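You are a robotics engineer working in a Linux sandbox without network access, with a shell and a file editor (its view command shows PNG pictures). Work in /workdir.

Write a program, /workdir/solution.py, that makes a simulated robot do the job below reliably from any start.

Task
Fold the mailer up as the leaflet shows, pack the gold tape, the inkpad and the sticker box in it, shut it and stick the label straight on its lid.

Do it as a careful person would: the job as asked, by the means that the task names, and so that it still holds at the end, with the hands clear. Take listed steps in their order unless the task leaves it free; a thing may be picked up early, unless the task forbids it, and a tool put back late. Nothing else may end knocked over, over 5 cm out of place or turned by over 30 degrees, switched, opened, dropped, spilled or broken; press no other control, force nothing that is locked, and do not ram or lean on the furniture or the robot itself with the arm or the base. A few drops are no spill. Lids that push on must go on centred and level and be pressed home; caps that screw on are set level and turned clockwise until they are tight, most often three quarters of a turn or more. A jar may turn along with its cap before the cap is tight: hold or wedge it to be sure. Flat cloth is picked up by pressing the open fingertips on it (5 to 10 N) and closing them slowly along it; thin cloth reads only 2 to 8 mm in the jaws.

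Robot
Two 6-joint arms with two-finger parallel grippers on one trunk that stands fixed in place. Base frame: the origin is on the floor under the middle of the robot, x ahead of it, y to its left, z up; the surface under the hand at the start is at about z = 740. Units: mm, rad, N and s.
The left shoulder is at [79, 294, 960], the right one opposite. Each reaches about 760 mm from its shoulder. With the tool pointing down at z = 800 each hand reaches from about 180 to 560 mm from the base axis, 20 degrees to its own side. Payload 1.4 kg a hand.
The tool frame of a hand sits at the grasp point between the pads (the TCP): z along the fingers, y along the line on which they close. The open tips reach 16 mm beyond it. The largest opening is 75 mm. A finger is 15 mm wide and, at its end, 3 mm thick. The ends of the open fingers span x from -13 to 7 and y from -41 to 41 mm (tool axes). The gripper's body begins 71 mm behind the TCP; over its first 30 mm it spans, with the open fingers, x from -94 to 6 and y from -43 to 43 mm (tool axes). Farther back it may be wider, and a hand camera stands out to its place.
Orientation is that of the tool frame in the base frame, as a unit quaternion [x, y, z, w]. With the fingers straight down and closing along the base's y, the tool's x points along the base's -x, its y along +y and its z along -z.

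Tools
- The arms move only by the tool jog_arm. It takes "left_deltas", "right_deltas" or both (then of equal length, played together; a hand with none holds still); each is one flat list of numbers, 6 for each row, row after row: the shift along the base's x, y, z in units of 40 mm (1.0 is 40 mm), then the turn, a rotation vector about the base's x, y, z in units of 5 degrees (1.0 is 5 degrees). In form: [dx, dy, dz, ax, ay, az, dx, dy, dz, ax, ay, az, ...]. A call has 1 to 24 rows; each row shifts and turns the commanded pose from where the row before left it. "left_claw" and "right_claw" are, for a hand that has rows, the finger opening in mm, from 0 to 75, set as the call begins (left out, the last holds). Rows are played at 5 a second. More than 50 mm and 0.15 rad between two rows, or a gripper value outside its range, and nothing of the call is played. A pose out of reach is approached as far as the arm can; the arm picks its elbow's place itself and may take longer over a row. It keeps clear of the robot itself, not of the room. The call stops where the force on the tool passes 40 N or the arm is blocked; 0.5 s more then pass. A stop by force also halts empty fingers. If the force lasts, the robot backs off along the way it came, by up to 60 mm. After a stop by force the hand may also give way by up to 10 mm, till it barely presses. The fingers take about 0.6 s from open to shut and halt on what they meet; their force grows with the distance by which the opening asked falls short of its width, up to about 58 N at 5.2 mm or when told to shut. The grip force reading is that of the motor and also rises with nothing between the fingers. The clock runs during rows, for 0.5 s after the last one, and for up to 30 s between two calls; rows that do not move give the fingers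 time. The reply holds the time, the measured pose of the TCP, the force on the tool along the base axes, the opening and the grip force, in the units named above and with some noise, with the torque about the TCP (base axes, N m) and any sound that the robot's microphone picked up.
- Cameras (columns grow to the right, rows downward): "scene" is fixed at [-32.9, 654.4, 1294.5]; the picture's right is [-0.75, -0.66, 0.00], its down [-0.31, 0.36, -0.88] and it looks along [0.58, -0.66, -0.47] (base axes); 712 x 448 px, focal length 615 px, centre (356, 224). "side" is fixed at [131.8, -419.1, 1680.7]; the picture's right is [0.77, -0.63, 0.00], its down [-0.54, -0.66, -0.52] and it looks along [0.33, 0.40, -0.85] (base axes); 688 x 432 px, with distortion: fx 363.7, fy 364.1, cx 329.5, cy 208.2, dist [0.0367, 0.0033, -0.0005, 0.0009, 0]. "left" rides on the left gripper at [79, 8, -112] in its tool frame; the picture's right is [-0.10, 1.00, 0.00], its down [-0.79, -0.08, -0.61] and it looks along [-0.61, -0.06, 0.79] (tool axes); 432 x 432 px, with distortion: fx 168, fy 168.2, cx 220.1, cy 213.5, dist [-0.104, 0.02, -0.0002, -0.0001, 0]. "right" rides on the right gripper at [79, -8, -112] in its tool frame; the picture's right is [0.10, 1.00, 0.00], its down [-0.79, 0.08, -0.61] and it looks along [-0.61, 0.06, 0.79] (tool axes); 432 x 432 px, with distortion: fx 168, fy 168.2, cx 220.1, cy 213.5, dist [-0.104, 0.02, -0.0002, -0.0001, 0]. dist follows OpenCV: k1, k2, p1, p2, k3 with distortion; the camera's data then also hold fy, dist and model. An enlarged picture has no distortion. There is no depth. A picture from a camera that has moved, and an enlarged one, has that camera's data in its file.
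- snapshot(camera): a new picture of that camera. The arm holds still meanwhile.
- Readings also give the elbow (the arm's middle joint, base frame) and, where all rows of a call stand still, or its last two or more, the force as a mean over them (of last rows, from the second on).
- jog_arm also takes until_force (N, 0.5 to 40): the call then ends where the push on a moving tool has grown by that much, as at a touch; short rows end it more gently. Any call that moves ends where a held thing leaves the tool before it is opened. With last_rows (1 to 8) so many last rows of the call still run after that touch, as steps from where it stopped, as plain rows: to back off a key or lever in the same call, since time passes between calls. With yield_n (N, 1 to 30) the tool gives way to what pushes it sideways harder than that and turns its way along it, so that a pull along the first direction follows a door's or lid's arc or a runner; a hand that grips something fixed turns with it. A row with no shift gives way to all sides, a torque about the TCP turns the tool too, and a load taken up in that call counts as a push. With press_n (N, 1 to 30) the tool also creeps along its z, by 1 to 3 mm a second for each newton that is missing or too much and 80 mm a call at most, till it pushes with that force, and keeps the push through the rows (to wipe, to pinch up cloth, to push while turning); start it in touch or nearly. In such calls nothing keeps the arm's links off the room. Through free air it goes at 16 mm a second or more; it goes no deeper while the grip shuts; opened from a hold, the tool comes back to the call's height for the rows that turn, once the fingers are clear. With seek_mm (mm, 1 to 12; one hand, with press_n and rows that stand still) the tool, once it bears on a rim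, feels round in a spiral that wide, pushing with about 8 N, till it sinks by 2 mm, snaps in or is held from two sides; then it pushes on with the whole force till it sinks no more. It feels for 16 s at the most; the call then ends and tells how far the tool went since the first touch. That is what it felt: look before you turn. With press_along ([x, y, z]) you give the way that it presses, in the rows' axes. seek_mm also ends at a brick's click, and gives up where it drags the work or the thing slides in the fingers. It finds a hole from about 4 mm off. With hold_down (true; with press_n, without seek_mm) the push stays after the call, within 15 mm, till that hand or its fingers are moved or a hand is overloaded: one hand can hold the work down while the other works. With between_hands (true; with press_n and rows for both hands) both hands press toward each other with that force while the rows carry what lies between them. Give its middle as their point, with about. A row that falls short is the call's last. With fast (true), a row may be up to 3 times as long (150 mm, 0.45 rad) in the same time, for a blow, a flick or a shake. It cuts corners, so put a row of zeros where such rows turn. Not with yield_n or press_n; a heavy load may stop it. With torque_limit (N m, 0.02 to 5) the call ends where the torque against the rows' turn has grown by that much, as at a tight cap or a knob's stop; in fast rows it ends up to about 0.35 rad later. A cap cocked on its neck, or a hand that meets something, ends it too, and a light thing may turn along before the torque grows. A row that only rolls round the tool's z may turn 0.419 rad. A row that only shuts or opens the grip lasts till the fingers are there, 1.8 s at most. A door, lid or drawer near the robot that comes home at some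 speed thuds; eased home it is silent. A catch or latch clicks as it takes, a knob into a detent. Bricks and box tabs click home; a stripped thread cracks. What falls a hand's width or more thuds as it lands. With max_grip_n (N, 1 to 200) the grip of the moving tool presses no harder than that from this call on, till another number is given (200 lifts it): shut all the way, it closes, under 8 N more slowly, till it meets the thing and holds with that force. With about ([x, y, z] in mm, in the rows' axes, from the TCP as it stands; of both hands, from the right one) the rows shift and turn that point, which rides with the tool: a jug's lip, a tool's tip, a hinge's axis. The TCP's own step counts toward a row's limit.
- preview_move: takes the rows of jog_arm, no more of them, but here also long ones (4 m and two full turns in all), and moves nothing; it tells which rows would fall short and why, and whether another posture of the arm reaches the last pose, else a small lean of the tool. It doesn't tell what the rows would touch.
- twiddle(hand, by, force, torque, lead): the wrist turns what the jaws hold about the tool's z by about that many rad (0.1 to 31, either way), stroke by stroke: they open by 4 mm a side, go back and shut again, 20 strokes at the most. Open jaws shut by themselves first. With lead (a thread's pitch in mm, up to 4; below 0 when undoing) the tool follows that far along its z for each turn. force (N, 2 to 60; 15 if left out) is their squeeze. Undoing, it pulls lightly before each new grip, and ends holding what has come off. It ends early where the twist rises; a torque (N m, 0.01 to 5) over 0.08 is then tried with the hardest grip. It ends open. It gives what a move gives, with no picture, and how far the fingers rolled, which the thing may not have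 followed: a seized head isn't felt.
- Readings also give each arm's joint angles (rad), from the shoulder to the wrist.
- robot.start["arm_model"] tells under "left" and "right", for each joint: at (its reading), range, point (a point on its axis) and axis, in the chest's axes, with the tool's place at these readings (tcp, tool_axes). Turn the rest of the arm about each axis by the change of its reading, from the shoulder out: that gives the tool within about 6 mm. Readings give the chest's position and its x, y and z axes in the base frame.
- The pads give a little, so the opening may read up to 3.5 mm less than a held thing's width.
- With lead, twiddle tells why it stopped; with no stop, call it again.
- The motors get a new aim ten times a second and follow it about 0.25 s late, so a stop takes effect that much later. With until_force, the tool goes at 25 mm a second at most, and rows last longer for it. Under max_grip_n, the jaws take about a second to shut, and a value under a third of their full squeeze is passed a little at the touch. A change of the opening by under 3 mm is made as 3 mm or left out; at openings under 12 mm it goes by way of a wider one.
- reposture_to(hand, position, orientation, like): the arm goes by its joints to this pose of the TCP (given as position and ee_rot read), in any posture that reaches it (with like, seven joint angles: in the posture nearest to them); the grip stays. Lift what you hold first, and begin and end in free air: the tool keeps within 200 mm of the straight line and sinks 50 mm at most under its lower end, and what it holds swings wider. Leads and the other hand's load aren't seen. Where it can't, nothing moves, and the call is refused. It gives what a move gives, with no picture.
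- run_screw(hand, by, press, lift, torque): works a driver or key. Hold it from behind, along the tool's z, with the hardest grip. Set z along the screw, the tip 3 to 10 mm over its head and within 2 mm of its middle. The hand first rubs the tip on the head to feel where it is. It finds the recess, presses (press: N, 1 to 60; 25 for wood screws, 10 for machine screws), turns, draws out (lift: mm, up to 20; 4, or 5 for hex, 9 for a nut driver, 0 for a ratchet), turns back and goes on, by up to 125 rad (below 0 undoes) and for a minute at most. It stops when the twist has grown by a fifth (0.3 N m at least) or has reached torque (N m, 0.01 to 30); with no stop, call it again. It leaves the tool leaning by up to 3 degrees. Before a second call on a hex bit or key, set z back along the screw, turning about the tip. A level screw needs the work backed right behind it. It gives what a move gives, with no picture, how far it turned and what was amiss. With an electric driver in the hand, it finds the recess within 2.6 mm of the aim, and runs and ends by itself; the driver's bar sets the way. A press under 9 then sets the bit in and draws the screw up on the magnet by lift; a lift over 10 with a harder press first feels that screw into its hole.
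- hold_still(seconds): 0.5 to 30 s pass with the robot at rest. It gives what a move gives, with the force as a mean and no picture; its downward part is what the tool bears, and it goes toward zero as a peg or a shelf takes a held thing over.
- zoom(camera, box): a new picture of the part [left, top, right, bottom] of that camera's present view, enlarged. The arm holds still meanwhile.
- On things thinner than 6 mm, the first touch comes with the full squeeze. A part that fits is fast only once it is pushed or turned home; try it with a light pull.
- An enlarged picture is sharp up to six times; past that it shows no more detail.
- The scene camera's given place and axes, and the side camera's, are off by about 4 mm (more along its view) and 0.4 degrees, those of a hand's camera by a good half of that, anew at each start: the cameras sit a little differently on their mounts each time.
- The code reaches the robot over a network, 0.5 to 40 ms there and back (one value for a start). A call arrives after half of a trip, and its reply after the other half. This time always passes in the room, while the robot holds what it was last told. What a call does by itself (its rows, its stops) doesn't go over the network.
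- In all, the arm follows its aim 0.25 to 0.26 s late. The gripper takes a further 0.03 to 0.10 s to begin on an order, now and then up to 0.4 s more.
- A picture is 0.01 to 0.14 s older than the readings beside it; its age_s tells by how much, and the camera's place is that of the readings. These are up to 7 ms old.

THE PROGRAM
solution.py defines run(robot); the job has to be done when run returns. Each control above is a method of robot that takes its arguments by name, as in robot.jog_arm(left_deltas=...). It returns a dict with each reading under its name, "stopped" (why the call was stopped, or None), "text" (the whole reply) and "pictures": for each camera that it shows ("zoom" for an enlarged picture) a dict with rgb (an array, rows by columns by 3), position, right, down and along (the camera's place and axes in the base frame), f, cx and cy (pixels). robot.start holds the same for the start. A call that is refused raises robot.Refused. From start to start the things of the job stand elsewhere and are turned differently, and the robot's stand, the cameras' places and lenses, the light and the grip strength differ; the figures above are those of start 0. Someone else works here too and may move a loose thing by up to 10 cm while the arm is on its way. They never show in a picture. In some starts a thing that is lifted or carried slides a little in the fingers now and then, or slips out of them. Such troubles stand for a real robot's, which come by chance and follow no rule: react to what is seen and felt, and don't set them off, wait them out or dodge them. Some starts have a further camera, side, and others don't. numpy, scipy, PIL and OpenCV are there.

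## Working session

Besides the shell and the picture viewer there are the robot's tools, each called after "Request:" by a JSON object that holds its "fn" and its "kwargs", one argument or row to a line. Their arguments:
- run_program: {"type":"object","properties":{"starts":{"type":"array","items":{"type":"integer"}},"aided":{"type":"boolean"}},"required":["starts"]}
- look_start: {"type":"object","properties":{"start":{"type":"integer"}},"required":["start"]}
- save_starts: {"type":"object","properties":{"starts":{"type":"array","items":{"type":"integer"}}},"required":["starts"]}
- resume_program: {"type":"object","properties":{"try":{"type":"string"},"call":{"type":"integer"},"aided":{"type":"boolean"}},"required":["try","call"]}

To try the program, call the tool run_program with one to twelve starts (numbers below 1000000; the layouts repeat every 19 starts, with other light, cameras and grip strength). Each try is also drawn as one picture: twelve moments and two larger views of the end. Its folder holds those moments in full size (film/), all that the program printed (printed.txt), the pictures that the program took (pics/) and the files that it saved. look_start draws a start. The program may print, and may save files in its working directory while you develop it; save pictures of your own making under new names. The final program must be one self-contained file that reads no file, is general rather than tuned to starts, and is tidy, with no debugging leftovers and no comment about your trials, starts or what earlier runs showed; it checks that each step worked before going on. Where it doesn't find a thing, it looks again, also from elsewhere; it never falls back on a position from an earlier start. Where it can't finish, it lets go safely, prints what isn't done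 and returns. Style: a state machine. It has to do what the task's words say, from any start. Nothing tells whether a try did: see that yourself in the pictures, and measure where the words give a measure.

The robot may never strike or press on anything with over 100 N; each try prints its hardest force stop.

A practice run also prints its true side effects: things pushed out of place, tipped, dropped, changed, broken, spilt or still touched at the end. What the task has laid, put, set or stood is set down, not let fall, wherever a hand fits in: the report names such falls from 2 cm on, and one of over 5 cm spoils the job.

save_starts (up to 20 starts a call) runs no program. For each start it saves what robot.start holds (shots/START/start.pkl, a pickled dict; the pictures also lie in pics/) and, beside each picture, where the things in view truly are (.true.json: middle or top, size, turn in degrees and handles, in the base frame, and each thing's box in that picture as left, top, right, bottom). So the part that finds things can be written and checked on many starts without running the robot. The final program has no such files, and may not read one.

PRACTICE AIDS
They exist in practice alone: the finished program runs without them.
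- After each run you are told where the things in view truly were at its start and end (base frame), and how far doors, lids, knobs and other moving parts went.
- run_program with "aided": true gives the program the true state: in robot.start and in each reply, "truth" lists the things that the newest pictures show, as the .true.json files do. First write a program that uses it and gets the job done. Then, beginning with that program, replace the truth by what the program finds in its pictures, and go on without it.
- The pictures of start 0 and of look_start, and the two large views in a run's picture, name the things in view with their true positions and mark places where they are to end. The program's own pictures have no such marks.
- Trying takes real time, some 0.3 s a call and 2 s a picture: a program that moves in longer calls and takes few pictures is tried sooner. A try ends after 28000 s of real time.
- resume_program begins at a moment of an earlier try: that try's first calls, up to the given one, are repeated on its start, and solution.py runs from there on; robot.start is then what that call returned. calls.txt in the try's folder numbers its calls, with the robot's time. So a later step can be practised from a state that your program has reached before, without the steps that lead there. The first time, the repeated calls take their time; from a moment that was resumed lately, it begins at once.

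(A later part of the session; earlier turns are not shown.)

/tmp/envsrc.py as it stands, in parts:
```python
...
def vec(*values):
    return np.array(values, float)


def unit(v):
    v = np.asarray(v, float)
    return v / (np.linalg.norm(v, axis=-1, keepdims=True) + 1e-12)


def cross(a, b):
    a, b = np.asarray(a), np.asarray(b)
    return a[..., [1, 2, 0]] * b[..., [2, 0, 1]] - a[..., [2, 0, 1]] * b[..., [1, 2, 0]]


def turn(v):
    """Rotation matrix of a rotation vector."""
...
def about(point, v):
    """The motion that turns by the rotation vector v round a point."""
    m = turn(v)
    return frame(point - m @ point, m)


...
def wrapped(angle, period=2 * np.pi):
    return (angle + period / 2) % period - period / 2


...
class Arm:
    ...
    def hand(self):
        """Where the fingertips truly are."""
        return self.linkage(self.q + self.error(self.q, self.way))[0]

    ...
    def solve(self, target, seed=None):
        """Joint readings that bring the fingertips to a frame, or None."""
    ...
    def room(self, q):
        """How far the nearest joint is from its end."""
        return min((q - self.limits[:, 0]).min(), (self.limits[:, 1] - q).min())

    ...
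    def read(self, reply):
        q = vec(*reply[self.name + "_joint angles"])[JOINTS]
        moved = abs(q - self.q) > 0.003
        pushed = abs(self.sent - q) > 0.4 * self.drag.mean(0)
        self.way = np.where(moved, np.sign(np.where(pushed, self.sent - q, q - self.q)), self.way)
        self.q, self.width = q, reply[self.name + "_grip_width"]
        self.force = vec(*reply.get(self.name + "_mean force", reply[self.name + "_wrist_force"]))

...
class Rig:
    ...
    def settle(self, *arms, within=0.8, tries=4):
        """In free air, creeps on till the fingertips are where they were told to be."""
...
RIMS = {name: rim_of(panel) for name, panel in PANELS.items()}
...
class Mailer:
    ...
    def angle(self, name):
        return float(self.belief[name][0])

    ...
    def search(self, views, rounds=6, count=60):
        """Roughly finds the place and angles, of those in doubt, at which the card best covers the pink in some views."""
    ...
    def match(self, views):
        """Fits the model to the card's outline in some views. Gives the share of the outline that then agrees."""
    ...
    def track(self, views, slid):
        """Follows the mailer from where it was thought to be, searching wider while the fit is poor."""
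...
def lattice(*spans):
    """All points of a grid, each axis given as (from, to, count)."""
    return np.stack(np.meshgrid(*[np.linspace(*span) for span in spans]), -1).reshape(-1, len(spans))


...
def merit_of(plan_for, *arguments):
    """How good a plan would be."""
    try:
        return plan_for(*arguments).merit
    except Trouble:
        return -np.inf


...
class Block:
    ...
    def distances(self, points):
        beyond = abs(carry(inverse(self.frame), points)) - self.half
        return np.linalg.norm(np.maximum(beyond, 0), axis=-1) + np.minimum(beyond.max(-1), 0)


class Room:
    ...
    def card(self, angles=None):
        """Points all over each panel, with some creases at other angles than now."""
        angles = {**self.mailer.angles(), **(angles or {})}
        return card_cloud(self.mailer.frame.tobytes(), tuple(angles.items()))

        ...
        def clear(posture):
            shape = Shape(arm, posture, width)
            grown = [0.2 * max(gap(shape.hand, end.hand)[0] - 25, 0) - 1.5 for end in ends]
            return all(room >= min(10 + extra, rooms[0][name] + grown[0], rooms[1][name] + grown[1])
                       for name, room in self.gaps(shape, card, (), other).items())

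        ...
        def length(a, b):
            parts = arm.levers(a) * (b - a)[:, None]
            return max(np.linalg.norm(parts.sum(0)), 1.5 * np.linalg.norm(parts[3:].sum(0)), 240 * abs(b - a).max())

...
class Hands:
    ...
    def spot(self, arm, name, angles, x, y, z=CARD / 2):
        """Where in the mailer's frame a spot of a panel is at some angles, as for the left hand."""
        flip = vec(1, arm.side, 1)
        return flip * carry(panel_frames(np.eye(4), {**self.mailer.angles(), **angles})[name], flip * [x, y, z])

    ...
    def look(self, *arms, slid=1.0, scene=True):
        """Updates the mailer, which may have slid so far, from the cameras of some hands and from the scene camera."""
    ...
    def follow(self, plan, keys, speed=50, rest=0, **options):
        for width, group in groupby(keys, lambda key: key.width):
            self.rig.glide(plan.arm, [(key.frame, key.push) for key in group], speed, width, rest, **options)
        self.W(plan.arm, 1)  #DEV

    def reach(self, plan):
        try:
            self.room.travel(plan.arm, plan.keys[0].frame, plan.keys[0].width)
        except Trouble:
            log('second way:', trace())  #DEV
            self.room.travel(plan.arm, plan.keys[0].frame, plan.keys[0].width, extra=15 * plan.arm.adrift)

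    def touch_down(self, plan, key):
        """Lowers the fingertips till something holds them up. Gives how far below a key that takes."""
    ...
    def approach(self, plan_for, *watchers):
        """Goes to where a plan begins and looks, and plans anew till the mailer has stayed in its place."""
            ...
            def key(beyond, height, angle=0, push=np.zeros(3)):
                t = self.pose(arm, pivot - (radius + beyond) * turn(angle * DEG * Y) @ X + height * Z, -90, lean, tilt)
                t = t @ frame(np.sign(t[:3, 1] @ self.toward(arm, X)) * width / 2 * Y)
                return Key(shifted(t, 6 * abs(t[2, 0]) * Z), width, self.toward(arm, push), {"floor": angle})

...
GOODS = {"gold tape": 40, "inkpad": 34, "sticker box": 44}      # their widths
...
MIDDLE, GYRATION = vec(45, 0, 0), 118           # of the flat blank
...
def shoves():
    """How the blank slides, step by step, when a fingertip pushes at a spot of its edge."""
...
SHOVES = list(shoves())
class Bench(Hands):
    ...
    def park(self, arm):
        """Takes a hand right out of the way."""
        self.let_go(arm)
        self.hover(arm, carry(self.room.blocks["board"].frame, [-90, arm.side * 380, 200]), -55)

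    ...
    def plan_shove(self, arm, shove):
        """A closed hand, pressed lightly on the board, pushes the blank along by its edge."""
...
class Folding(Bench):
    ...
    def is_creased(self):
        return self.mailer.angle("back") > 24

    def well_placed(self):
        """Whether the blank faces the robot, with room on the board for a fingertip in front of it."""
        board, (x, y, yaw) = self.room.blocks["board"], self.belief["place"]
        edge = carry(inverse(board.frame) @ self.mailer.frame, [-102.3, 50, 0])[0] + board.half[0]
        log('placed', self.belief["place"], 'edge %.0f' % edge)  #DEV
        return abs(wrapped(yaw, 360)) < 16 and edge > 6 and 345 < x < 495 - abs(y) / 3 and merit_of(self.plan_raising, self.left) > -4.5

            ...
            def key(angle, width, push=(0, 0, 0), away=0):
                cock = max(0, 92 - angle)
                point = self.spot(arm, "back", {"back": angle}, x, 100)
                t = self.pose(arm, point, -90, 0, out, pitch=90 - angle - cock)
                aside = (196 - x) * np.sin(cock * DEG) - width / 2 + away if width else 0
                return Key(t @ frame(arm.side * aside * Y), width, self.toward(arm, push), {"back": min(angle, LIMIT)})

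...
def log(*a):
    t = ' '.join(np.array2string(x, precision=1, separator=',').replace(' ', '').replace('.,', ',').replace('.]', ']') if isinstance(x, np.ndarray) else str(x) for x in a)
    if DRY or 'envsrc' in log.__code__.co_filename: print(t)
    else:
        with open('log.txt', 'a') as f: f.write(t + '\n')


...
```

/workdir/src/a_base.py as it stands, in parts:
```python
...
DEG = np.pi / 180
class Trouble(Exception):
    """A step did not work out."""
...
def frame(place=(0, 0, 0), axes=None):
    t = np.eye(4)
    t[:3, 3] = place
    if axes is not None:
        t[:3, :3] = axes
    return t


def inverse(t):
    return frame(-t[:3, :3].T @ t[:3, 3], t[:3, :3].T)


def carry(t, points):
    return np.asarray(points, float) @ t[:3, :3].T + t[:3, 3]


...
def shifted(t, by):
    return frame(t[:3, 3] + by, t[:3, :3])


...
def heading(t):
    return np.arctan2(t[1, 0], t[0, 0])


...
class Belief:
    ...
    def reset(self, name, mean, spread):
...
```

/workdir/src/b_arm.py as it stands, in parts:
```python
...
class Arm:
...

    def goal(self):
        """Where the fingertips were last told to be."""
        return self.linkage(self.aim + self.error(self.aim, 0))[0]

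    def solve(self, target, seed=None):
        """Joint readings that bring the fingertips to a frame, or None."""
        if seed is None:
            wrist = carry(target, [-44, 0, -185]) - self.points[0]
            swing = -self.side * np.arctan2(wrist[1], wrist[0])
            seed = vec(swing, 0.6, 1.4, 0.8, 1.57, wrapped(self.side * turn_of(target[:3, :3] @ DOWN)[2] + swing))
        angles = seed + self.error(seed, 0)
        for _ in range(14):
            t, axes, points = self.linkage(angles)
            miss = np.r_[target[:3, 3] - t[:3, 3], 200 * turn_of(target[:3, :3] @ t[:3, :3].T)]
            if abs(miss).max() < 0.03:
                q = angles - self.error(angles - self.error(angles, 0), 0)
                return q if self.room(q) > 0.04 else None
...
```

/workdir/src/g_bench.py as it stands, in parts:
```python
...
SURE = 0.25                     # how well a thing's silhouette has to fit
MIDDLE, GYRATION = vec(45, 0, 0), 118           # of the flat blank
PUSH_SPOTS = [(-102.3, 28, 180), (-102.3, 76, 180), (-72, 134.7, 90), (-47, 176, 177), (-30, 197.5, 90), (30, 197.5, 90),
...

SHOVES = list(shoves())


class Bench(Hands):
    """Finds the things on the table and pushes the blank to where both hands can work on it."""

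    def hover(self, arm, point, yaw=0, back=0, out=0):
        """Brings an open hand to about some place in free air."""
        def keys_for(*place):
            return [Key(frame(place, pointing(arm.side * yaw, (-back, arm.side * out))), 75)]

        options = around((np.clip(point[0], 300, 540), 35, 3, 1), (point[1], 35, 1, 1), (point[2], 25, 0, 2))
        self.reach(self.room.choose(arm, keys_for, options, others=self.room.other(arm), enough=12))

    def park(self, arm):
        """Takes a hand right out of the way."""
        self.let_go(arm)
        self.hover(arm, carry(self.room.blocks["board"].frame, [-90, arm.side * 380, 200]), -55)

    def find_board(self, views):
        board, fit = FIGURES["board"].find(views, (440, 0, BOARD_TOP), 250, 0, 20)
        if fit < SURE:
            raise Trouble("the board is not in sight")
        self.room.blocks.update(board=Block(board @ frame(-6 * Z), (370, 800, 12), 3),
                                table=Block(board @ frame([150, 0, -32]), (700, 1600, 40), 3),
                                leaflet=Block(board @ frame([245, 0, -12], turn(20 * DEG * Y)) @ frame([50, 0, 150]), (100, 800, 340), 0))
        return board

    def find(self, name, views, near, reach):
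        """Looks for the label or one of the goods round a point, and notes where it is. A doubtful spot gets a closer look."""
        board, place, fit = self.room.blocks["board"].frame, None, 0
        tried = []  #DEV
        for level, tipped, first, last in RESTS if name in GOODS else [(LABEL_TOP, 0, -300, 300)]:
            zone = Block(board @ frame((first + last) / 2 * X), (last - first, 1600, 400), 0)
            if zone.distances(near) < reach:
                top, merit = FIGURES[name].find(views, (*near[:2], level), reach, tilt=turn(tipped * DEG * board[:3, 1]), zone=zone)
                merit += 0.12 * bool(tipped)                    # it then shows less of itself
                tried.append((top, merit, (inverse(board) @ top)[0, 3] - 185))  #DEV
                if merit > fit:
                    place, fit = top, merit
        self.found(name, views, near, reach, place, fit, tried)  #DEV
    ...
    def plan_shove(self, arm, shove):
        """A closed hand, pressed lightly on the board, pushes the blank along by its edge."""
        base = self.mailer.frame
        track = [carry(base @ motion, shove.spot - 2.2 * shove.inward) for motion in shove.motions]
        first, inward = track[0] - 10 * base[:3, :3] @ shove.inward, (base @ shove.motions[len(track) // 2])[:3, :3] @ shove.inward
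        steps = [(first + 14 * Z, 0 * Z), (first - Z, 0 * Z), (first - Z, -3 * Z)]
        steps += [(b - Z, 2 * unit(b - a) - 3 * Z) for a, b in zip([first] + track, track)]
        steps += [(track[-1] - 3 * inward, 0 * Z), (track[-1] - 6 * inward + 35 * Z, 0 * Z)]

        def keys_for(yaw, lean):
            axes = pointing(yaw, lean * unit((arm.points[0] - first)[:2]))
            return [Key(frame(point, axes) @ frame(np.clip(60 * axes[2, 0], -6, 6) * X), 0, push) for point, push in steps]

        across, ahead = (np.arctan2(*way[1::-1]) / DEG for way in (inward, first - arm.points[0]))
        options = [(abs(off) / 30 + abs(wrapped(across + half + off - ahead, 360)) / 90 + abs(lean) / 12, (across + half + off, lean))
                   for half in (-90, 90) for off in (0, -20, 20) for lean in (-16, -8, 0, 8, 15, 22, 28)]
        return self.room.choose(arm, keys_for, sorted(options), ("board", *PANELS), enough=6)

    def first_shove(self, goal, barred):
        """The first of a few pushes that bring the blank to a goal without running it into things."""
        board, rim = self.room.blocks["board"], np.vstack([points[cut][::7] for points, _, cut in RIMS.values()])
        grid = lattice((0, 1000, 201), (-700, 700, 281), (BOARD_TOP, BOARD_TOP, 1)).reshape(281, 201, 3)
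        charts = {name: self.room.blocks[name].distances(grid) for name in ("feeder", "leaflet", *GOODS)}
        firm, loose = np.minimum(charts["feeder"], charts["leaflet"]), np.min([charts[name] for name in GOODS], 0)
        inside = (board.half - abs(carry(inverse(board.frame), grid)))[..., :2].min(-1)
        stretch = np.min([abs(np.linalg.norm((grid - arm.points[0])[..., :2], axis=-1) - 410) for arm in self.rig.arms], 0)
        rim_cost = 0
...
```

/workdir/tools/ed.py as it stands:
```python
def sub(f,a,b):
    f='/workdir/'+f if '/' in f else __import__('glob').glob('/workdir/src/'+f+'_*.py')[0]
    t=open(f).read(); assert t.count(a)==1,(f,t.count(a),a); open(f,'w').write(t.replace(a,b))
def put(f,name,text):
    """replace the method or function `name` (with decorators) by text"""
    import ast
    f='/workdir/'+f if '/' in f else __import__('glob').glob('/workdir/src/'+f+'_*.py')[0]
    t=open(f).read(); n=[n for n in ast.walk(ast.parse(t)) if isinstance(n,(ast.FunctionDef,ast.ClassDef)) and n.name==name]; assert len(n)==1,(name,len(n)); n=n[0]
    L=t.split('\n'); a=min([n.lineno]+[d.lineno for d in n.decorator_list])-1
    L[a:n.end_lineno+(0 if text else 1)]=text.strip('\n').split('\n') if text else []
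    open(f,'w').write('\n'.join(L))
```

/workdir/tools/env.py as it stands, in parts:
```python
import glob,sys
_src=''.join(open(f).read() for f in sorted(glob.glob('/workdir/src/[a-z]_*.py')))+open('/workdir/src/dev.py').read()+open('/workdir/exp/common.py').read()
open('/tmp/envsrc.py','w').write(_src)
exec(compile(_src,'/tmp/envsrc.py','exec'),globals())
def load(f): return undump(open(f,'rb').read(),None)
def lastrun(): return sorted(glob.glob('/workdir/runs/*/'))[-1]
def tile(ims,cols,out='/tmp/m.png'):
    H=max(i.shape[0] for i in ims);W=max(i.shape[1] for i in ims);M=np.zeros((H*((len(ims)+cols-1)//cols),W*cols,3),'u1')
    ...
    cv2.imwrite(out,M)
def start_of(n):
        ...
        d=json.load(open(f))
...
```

```bash
cd /workdir; cat > /tmp/p.py <<'EOF'
exec(open('/workdir/tools/ed.py').read())
# ---- shoves: cost-to-go table
put('g','first_shove','')
sub('g','''SHOVES = list(shoves())

''','''SHOVES = list(shoves())


def planar(points):
    """Level points as complex numbers."""
    return points[..., 0] + 1j * points[..., 1]


class Course:
    """What it costs to push the blank to a goal from any place on the board, without running it into things.

    A place is that of the blank's middle and its bearing, both as complex numbers in the board's frame."""

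    def __init__(self, room, goal):
        board, rim = room.blocks["board"], np.vstack([points[cut][::7] for points, _, cut in RIMS.values()])
        grid = carry(board.frame, lattice((-500, 500, 201), (-700, 700, 281), (6, 6, 1))).reshape(281, 201, 3)
        charts = {name: room.blocks[name].distances(grid) for name in ("feeder", "leaflet", *GOODS)}
        firm, loose = np.minimum(charts["feeder"], charts["leaflet"]), np.min([charts[name] for name in GOODS], 0)
        inside = (board.half - abs(carry(inverse(board.frame), grid)))[..., :2].min(-1)
        stretch = np.min([abs(np.linalg.norm((grid - arm.points[0])[..., :2], axis=-1) - 410) for arm in room.rig.arms], 0)
        barred = (inside < 6) | (firm < 55) | (loose < 18) | (stretch > 185) | (grid[..., 0] < 200)
        self.board, self.tip_cost, rim_cost = board.frame, 1e4 * barred + np.maximum(stretch - 110, 0) / 8, 0
        for name, chart in charts.items():
            block = room.blocks[name]
            may_slide = name in GOODS and carry(inverse(board.frame), block.frame[:3, 3])[0] < 135
            berth = min(8 if may_slide else 14, block.distances(carry(goal, rim)).min() - 3)
            rim_cost = rim_cost + (0.7 if may_slide else 3) * np.maximum(berth - chart, 0)
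        angles, ys, xs = np.meshgrid(np.arange(48) * np.pi / 24, np.arange(-280, 281, 14), np.arange(-126, 127, 14), indexing="ij")
        middles, bearings, (end, facing) = (xs + 1j * ys).ravel(), np.exp(1j * angles).ravel(), self.place(goal)
        self.place_cost = (self.at(rim_cost, middles[:, None] + bearings[:, None] * planar(rim - MIDDLE)).max(1)
                           + 10 * np.maximum(90 - self.at(inside, middles), 0))
        self.rest = 12 * np.maximum(abs(middles - end) + 170 * abs(np.angle(bearings / facing)) - 15, 0)
        strokes = [[part[1::2].copy() for part in self.strokes(shove, middles, bearings)] for shove in SHOVES]
        for _ in range(8):
            for costs, cells in strokes:
                self.rest = np.minimum(self.rest, (costs + self.rest[cells]).min(0))

    def place(self, t):
        t = inverse(self.board) @ t
        return planar(carry(t, MIDDLE)), planar(t[:3, 0])

    @staticmethod
    def at(chart, points):
        return chart[np.clip(points.imag / 5 + 140.5, 0, 280).astype(int), np.clip(points.real / 5 + 100.5, 0, 200).astype(int)]

    def strokes(self, shove, middles, bearings):
        """For each length of a shove from each of some places: its cost, and the cell of places in which it ends."""
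        after = middles + bearings * planar(shove.motions[:, :3, :3] @ MIDDLE + shove.motions[:, :3, 3] - MIDDLE)[:, None]
        turned = bearings * planar(shove.motions[:, :3, 0])[:, None]
        tips = after + turned * planar(shove.spot - np.outer([12] + [2] * 10, shove.inward) - MIDDLE)[:, None]
        cells = np.ravel_multi_index(np.round([np.angle(turned) * 24 / np.pi, after.imag / 14 + 20, after.real / 14 + 9]).astype(int),
                                     (48, 41, 19), ("wrap", "clip", "clip"))
        costs = 70 + np.cumsum(10 + self.place_cost[cells] + self.at(self.tip_cost, tips), 0)
        return costs[1:].astype(np.float32), cells[1:].astype(np.uint16)

    def ranking(self, t):
        """The shoves from a frame of the blank, best first, each with its number and cut to its best length."""
        totals = [(costs + self.rest[cells])[:, 0] for costs, cells in (self.strokes(shove, *self.place(t)) for shove in SHOVES)]
        log('shove plan %.0f' % np.min(totals))  #DEV
        return [(k, SHOVES[k]._replace(motions=SHOVES[k].motions[:totals[k].argmin() + 2])) for k in np.argsort(np.min(totals, 1))]

''')
put('g','shove','''
    def choose_shove(self, course):
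        """The best shove for which a hand has room, its number and that hand."""
        for number, shove in course.ranking(self.mailer.frame)[:16]:
            if number not in self.fruitless:
                merits = [merit_of(self.plan_shove, arm, shove) for arm in self.rig.arms]
                if max(merits) > -1:
                    return shove, number, self.rig.arms[np.argmax(merits)]
        raise Trouble("the blank cannot be pushed into place")

    def shove(self, course):
        """Pushes the blank one stroke along a course."""
        shove, number, arm = self.choose_shove(course)
        other = self.rig.other(arm)
        self.fruitless.append(number)
        self.park(other)
        plan = self.approach(lambda: self.plan_shove(arm, shove), other)
        self.rig.settle(arm, within=2.5, tries=2)
        self.follow(plan, plan.keys[1:2], 25)
        low = self.touch_down(plan, plan.keys[2])
        self.follow(plan, [key._replace(frame=shifted(key.frame, -low * Z)) for key in plan.keys[3:-2]], 45, 1)
        self.follow(plan, plan.keys[-2:], 45)
        before, after = self.mailer.frame, self.mailer.frame @ shove.motions[-1]
        self.belief.reset("place", (*after[:2, 3], heading(after) / DEG), 2)
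        log('expect', self.belief['place'], shove.spot, len(shove.motions) - 1)  #DEV
        self.look(arm, other, slid=2 + 2 * len(shove.motions))
        if np.linalg.norm(carry(self.mailer.frame, shove.spot) - carry(before, shove.spot)) > 6:
            self.fruitless.clear()
''')
put('h','arrange','''
    def goal(self):
        board = self.room.blocks["board"].frame
        x, y, _ = carry(inverse(board), [400, 0, 0])
        return board @ frame([np.clip(x, -66, max(-7, x - 43)), np.clip(y, -45, 25), 6])

    def arrange(self):
        """Pushes the blank round till it faces the robot, within good reach."""
        course = None
        for _ in range(14):
            if self.is_creased() or self.well_placed():
                return
            course = course or Course(self.room, self.goal())
            self.shove(course)
        raise Trouble("the blank does not come into place")
''')
EOF
python /tmp/p.py; sed -n '/^def carry/,/^$/p' src/a_base.py
cat > /tmp/a.py <<'EOF'
import re,glob,numpy as np
# expected versus true motion of past shoves
rows=[]
for f in glob.glob('/workdir/runs/09[4-9]*/log.txt'):
    last=None;exp=None
    for l in open(f):
        m=re.match(r'shove plan \d+ \[(.*?),(.*?),0\] (\d+)',l)
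        if m: sp=[float(x) for x in m.groups()]
        m=re.match(r'expect \[(.*)\]',l)
        if m: exp=np.array(eval(m[1])); b=last; continue
        m=re.search(r'saw .* at \[(.*?)\] err \[(.*?)\]',l)
        if m:
            last=np.array(eval(m[1]))+eval(m[2])
            if exp is not None: rows.append([*sp,*(exp-b),*(last-b)]); exp=None
R=np.array(rows); R[:,[5,8]]=(R[:,[5,8]]+180)%360-180
print(len(R)); 
for k in (1,2,3,4,5,6,7,8,9,10):
    r=R[R[:,2]==k]
    if len(r): print(k,len(r),'rms miss',np.sqrt(((r[:,3:6]-r[:,6:])**2).mean(0)).round(1),'ratio yaw',round((r[:,5]*r[:,8]).sum()/(r[:,5]**2).sum(),2),'xy',round((r[:,3:5]*r[:,6:8]).sum()/(r[:,3:5]**2).sum(),2))
EOF
python /tmp/a.py
```

```text
def carry(t, points):
    return np.asarray(points, float) @ t[:3, :3].T + t[:3, 3]

218
1 115 rms miss [2.5 4.6 1.8] ratio yaw 0.42 xy 0.46
2 16 rms miss [4.6 4.  2.5] ratio yaw 0.59 xy 0.87
3 10 rms miss [ 9.7 11.7  3.8] ratio yaw 0.9 xy 0.77
4 13 rms miss [6.3 5.3 3.4] ratio yaw 0.72 xy 0.91
5 9 rms miss [3.8 8.1 4.6] ratio yaw 0.69 xy 0.88
6 13 rms miss [7.9 9.6 6.8] ratio yaw 0.67 xy 0.92
7 10 rms miss [ 8.9 11.9  7.2] ratio yaw 0.72 xy 0.89
8 10 rms miss [10.1 10.7  6.5] ratio yaw 0.78 xy 0.97
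9 5 rms miss [ 7.5 24.8 13.5] ratio yaw 0.56 xy 0.63
10 17 rms miss [13.6 16.8 10.2] ratio yaw 0.7 xy 0.89
```

```bash
cd /workdir; cat > /tmp/a.py <<'EOF'
exec(open('/workdir/tools/env.py').read())
import re
from scipy.optimize import least_squares
rows=[]
for f in glob.glob('/workdir/runs/09[4-9]*/log.txt'):
    last=None;exp=None
    for l in open(f):
        m=re.match(r'shove plan \d+ \[(.*?),(.*?),0\] (\d+)',l)
        if m: sp=[float(x) for x in m.groups()]
        m=re.match(r'expect \[(.*)\]',l)
        if m: exp=np.array(eval(m[1])); b=last; continue
        m=re.search(r'saw .* at \[(.*?)\] err \[(.*?)\]',l)
        if m:
            last=np.array(eval(m[1]))+eval(m[2])
            if exp is not None:
                F=lambda p:frame([p[0],p[1],0],turn(Z*p[2]*DEG)); k=int(sp[2])
                if k>1:
                    E=inverse(F(b))@F(exp); sh=min((s for s in SHOVES if np.allclose(s.spot[:2],sp[:2],atol=.2)),key=lambda s:abs(s.motions[k]-E)[:3,3].sum()+100*abs(s.motions[k]-E)[:2,:2].sum())
                    rows.append((sh,k,inverse(F(b))@F(last)))
            exp=None
def sim(sh,k,G,mx,lost,slip):
    t=np.eye(4);M=vec(mx,0,0)
    for i in range(k):
        d=carry(sh.motions[i+1],sh.spot)-carry(sh.motions[i],sh.spot)
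        if i==0:d=d*(1-lost/14)
        d=t[:3,:3].T@d; n=sh.inward; d=n*(d@n)+(d-n*(d@n))*slip
        r=cross(Z,sh.spot-M); f=np.linalg.solve(np.eye(3)+np.outer(r,r)/G**2,d)
        t=t@shifted(about(M,Z*(r@f)/G**2),f)
    return t
def res(p): return np.concatenate([np.r_[carry(sim(sh,k,*p),MIDDLE)[:2]-carry(T,MIDDLE)[:2],170*DEG*wrapped((heading(sim(sh,k,*p))-heading(T))/DEG,360)] for sh,k,T in rows])
print(len(rows),np.sqrt((res([118,45,0,1])**2).mean()))
r=least_squares(res,[118,45,3,.9],loss='soft_l1',f_scale=6);print(r.x,np.sqrt((r.fun**2).mean()),np.median(abs(r.fun)))
for (sh,k,T),e in zip(rows,r.fun.reshape(-1,3)):
    if abs(e).max()>22:print(sh.spot,k,e.round())
EOF
python /tmp/a.py
```

```text
103 14.010601889972646
[131.4  47.8   9.4   0.8] 9.76194191998682 3.2815882504541554
[ 165.  -121.1    0. ] 9 [-2. 12. 23.]
[-102.3  -76.     0. ] 10 [28. 32.  6.]
[-102.3  -28.     0. ] 3 [-5. 20. 31.]
[ 187. -104.    0.] 6 [-29.   6. -25.]
[ -72.  -134.7    0. ] 8 [ -1.  21. -27.]
[ 47. 176.   0.] 10 [ -5. -17.  27.]
[-72.  134.7   0. ] 10 [  2. -21.  24.]
[ 187. -104.    0.] 10 [-49.  17. -41.]
[ 187. -104.    0.] 9 [-44.  14. -38.]
[ 187. -104.    0.] 7 [-33.   8. -28.]
[ -72.  -134.7    0. ] 10 [  9.  22. -23.]
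```

```bash
cd /workdir; python - <<'EOF'
exec(open('/workdir/tools/ed.py').read())
sub('g','vec(45, 0, 0), 118 ','vec(47, 0, 0), 131 ')
sub('g','''        first, inward = track[0]''','''        track.append(track[-1] + 7 * unit(track[-1] - track[-2]))        # the soft arm gives way by about that much
        first, inward = track[0]''')
EOF
cat > tools/shv.py <<'EOF'
#!/usr/bin/env python3
"""shv.py run seeds [x y yaw]: arranging with a noisy model of the shoves"""
exec(open('/workdir/tools/env.py').read())
import time
log=lambda *a:0
def sim(sh,rnd):
    t=np.eye(4);M=vec(48,0,0)+rnd.normal(0,5,3)*[1,1,0];G=131*np.exp(rnd.normal(0,.08));n=len(sh.motions)-1;lost=rnd.uniform(-3,8)
    if abs(sh.spot[0]-187)<1 and rnd.uniform()<.5: n=min(n,rnd.integers(2,6))
    for i in range(n):
        d=carry(sh.motions[i+1],sh.spot)-carry(sh.motions[i],sh.spot)
        if i==0:d=d*(1-lost/14)
        d=t[:3,:3].T@d; d=sh.inward*(d@sh.inward)+(d-sh.inward*(d@sh.inward))*.8
        r=cross(Z,sh.spot-M); f=np.linalg.solve(np.eye(3)+np.outer(r,r)/G**2,d)
        t=t@shifted(about(M,Z*(r@f)/G**2),f)
    return shifted(t,rnd.normal(0,3,3)*[1,1,0])
s=load(f'/workdir/runs/{sys.argv[1]}/ck_arrange.pkl')[0]
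p0=vec(*map(float,sys.argv[3:6])) if sys.argv[3:] else s.belief['place'].copy()
t0=time.time();C=Course(s.room,s.goal());print(sys.argv[1],p0.round(),'course %.1f s'%(time.time()-t0),'cost',round(min((c+C.rest[k]).min() for c,k in (C.strokes(sh,*C.place(frame([*p0[:2],752],turn(Z*p0[2]*DEG)))) for sh in SHOVES))))
for seed in range(int(sys.argv[2])):
    rnd=np.random.default_rng(seed);s.belief['place'][:]=p0;s.fruitless=[];out=[];near=99
    try:
        while not s.well_placed():
            if len(out)>27: raise Trouble('too many')
            sh,number,arm=s.choose_shove(C); t=s.mailer.frame@sim(sh,rnd); s.belief['place'][:]=(*t[:2,3],heading(t)/DEG)
            pts=np.vstack(list(s.room.card().values())); near=min(near,*[s.room.blocks[n].distances(pts).min() for n in (*GOODS,'feeder')])
            out.append('%.0f,%.0f*%d>%.0f,%.0f,%.0f'%(*sh.spot[:2],len(sh.motions)-1,*s.belief['place']))
        print('  ok',len(out),'near %.0f'%near,*(out if seed==0 else out[-1:]))
    except Trouble as e: print('  FAIL',e,*out[:14])
EOF
chmod +x tools/shv.py; ls -d runs/09[4-9]*/ck_arrange.pkl | awk -F'start|/' '{printf "%s(L%d) ", $2 "start" $3, $3%19}'; echo; (tools/shv.py 099_start93 4; tools/shv.py 099_start93 2 549 105 47;  tools/shv.py 099_start93 2 556 115 8) > /tmp/o1 2>&1 & (tools/shv.py 099_start85 4; tools/shv.py 099_start78 4) > /tmp/o2 2>&1; wait; cat /tmp/o1 /tmp/o2 | cut -c1-420
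```

```text
094_start38(L0) 094_start40(L2) 094_start42(L4) 094_start43(L5) 094_start46(L8) 094_start47(L9) 094_start48(L10) 094_start49(L11) 094_start50(L12) 094_start51(L13) 094_start53(L15) 094_start55(L17) 096_start58(L1) 096_start61(L4) 096_start62(L5) 096_start64(L7) 096_start65(L8) 096_start66(L9) 096_start67(L10) 096_start68(L11) 096_start70(L13) 096_start72(L15) 096_start73(L16) 096_start75(L18) 099_start76(L0) 099_start78(L2) 099_start79(L3) 099_start81(L5) 099_start82(L6) 099_start84(L8) 099_start85(L9) 099_start88(L12) 099_start89(L13) 099_start90(L14) 099_start93(L17) 099_start94(L18) 
099_start93 [525.  40. 118.] course 2.0 s cost 972
  ok 14 near -2 -47,176*6>512,73,104 -102,76*10>486,145,81 247,-42*6>466,78,73 -72,-135*8>413,106,52 247,8*1>407,99,51 165,121*3>414,89,43 165,121*8>432,65,21 165,121*3>431,59,13 -72,-135*1>425,69,11 -72,-135*1>428,75,10 -47,176*2>439,77,6 -47,176*1>440,77,5 -30,198*1>446,70,5 -47,176*1>452,69,3
  ok 9 near -2 165,121*9>449,93,7
  ok 10 near -2 -47,176*3>456,52,6
  ok 11 near -2 -72,135*1>444,70,0
099_start93 [549. 105.  47.] course 1.6 s cost 705
  ok 9 near -2 47,176*3>542,96,54 47,176*1>545,89,56 247,42*3>532,58,60 -102,-28*3>543,92,59 247,42*3>527,61,62 -102,76*6>532,111,49 -72,-135*9>494,165,26 187,104*2>479,142,26 165,121*9>463,84,3
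  ok 8 near -2 165,121*10>459,72,3
099_start93 [556. 115.   8.] course 1.8 s cost 1558
  FAIL too many -102,76*1>560,121,7 -72,-135*1>560,122,5 72,135*1>565,105,4 72,135*1>564,93,5 72,135*1>562,84,5 72,135*1>561,77,4 -47,176*1>565,75,3 -72,-135*1>561,87,0 -72,135*1>557,77,2 -102,-76*1>563,76,3 -72,-135*1>565,83,1 -72,135*1>562,79,2 -72,135*1>565,75,4 -72,-135*1>566,79,2
  FAIL too many -102,76*1>564,117,6 -72,-135*1>562,124,3 30,198*1>562,119,4 30,198*1>563,110,4 30,198*1>559,99,5 30,198*1>560,87,5 30,198*1>560,84,4 30,198*1>563,64,5 72,135*1>564,62,5 72,135*1>560,56,4 -47,176*1>567,56,1 -72,-135*1>565,69,-2 -72,135*1>567,62,0 47,176*1>563,58,3
099_start85 [349. -62.  82.] course 2.0 s cost 707
  ok 8 near 2 -72,-135*9>262,-4,63 218,74*6>277,-21,48 -102,-28*2>293,7,47 187,-104*1>284,3,46 218,74*10>293,-9,18 -102,-76*3>320,4,23 165,121*2>319,-8,17 -47,176*6>354,3,1
  ok 8 near -0 -47,176*5>357,3,2
  ok 10 near 5 -102,28*1>358,7,2
  ok 5 near 11 -47,176*6>362,6,4
099_start78 [ 471.    6. -149.] course 1.7 s cost 997
  ok 9 near 0 -102,-76*10>398,-26,-127 47,176*7>386,19,-108 -72,135*9>307,33,-86 247,42*1>302,40,-85 47,176*1>303,44,-83 218,-74*7>330,57,-64 218,-74*9>340,63,-39 -102,-28*6>377,20,-27 -47,-176*9>419,1,-5
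  ok 8 near 12 -47,-176*9>406,12,-1
  ok 7 near -1 -47,-176*9>414,11,-2
  ok 7 near -1 165,-121*6>398,14,-1
```

```bash
cd /workdir; python - <<'EOF'
exec(open('/workdir/tools/ed.py').read())
sub('g','''        self.rest = 12 * np.maximum(abs(middles - end) + 170 * abs(np.angle(bearings / facing)) - 15, 0)
''','''        misses = np.linalg.norm([(middles - end).real, (middles - end).imag / 2, 100 * np.angle(bearings / facing)], axis=0)
        self.rest = 60 * np.maximum(misses - 12, 0)
''')
sub('g','for _ in range(8):\n            for costs','for _ in range(12):\n            for costs')
EOF
(tools/shv.py 099_start93 5; tools/shv.py 099_start93 3 556 115 8; tools/shv.py 096_start58 4;  tools/shv.py 099_start89 2 560 30 0) > /tmp/o1 2>&1 & (tools/shv.py 099_start85 5; tools/shv.py 099_start78 3; tools/shv.py 096_start67 4; tools/shv.py 096_start61 3; tools/shv.py 099_start84 3;tools/shv.py 099_start88 3; tools/shv.py 099_start76 2) > /tmp/o2 2>&1; wait; cat /tmp/o1 /tmp/o2 | cut -c1-260
```

```text
099_start93 [525.  40. 118.] course 2.1 s cost 972
  ok 7 near -2 -47,176*6>512,73,104 -102,76*10>486,145,81 247,-8*5>485,100,72 -102,76*8>495,161,53 -72,-135*4>467,189,44 218,74*6>466,165,28 165,121*10>456,90,5
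  ok 11 near -2 -72,-135*1>446,76,1
  ok 9 near -2 -47,176*2>453,70,5
  ok 8 near -2 165,121*8>450,78,2
  ok 7 near -2 72,135*7>449,76,5
099_start93 [556. 115.   8.] course 2.1 s cost 1746
  ok 8 near -2 -72,-135*4>553,148,-1 72,135*4>539,98,1 47,176*4>521,82,12 -72,-135*6>518,125,-3 72,135*2>510,104,-2 72,-135*1>506,120,-3 72,-135*3>503,151,-5 72,135*8>468,52,-0
  ok 6 near -2 47,176*2>467,58,-1
  ok 9 near -2 47,176*2>468,75,2
096_start58 [552.   3. 155.] course 2.3 s cost 1003
  ok 14 near 23 165,121*5>558,18,143 -47,176*9>521,41,120 187,-104*9>522,22,116 187,-104*7>523,-12,108 -102,76*7>489,32,92 218,74*9>520,12,70 247,8*2>513,-6,67 -47,176*3>515,10,60 -72,-135*8>468,50,41 -72,-135*4>450,73,31 165,121*10>444,-5,10 -72,-135*1>444,-3
  ok 12 near 20 -72,-135*1>431,21,5
  ok 12 near -0 47,-176*5>435,27,3
  ok 19 near 18 72,-135*2>448,24,5
099_start89 [560.  30.   0.] course 1.9 s cost 844
  ok 9 near 2 47,176*6>537,6,16 -72,-135*1>536,7,15 -72,-135*1>537,15,12 47,176*1>536,10,14 -72,135*1>536,5,16 -72,-135*6>521,58,2 30,198*1>523,48,3 47,-176*4>501,61,-9 30,198*4>481,22,-2
  ok 7 near -1 -72,135*1>490,14,2
099_start85 [349. -62.  82.] course 2.3 s cost 700
  ok 12 near 4 -72,-135*9>262,-4,63 218,74*6>277,-21,48 -102,-28*1>287,-5,47 218,74*5>294,-18,34 218,74*1>293,-19,31 218,74*5>298,-27,18 -102,-76*2>318,-20,20 -72,-135*1>311,-8,18 47,-176*1>298,-8,15 -102,-76*1>305,-6,16 -72,-135*1>307,3,15 -47,176*7>348,4,-1
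  ok 8 near 5 -47,176*5>357,4,2
  ok 10 near 10 -47,176*7>348,4,-4
  ok 7 near 3 -102,28*1>354,-9,-4
  ok 10 near 2 -102,28*1>354,-4,0
099_start78 [ 471.    6. -149.] course 2.3 s cost 997
  ok 9 near 0 -102,-76*10>398,-26,-127 47,176*7>386,19,-108 -72,135*9>307,33,-86 247,42*1>302,40,-85 47,176*1>303,44,-83 218,-74*7>330,57,-64 218,-74*9>340,63,-39 -102,-28*6>377,20,-27 -47,-176*9>419,1,-5
  ok 7 near -1 -47,-176*8>400,3,-4
  ok 6 near 12 -47,-176*10>416,5,-1
096_start67 [409. 106. -94.] course 2.2 s cost 635
  ok 7 near 12 -72,135*7>350,94,-78 165,-121*6>368,100,-63 -102,-76*1>372,84,-61 165,-121*6>389,104,-45 165,-121*5>407,120,-33 -102,-28*1>414,117,-31 -72,135*9>399,34,-8
  ok 6 near 18 -72,135*10>370,35,-15
  ok 6 near 3 -72,135*9>392,29,-6
  ok 7 near -2 47,176*6>394,14,-0
096_start61 [262. -25.   1.] course 2.0 s cost 402
  ok 5 near 17 -47,-176*6>296,-12,15 -102,-76*1>302,-15,16 -102,-76*3>342,4,20 165,121*5>349,-15,7 -102,28*1>356,-8,5
  ok 5 near 34 -102,28*2>347,-3,5
  ok 5 near 27 -102,76*1>362,-16,3
099_start84 [315. 130.   0.] course 2.2 s cost 265
  ok 4 near -2 -30,198*3>327,100,2 -72,-135*1>328,102,1 -72,-135*1>336,113,-2 -102,28*4>383,95,1
  ok 4 near -1 -102,28*4>386,97,0
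  ok 4 near 4 -102,28*4>383,101,1
099_start88 [296.  87.  10.] course 2.1 s cost 242
  ok 2 near -2 72,135*6>315,42,-0 -102,76*3>345,29,-3
  ok 3 near -2 -102,-28*1>355,24,-4
  ok 2 near -0 -102,76*3>346,29,-6
099_start76 [472. -50.   5.] course 1.9 s cost 259
  ok 1 near 41 -30,-198*4>468,-17,-2
  ok 1 near 43 -30,-198*4>470,-20,-4
```

```bash
cd /workdir; wc -l src/*.py; cat tools/ed.py; ls bak
```

```text
   146 src/a_base.py
   338 src/b_arm.py
   106 src/c_card.py
   443 src/d_sight.py
    74 src/dev.py
   290 src/e_room.py
   253 src/f_skill.py
   221 src/g_bench.py
   464 src/h_job.py
   488 src/i_finish.py
    89 src/j_main.py
  2912 total
def sub(f,a,b):
    f='/workdir/'+f if '/' in f else __import__('glob').glob('/workdir/src/'+f+'_*.py')[0]
    t=open(f).read(); assert t.count(a)==1,(f,t.count(a),a); open(f,'w').write(t.replace(a,b))
def put(f,name,text):
    """replace the method or function `name` (with decorators) by text"""
    import ast
    f='/workdir/'+f if '/' in f else __import__('glob').glob('/workdir/src/'+f+'_*.py')[0]
    t=open(f).read(); n=[n for n in ast.walk(ast.parse(t)) if isinstance(n,(ast.FunctionDef,ast.ClassDef)) and n.name==name]; assert len(n)==1,(name,len(n)); n=n[0]
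    L=t.split('\n'); a=min([n.lineno]+[d.lineno for d in n.decorator_list])-1
    L[a:n.end_lineno+(0 if text else 1)]=text.strip('\n').split('\n') if text else []
    open(f,'w').write('\n'.join(L))
src_092
src_094
src_096
src_098
src_099
```

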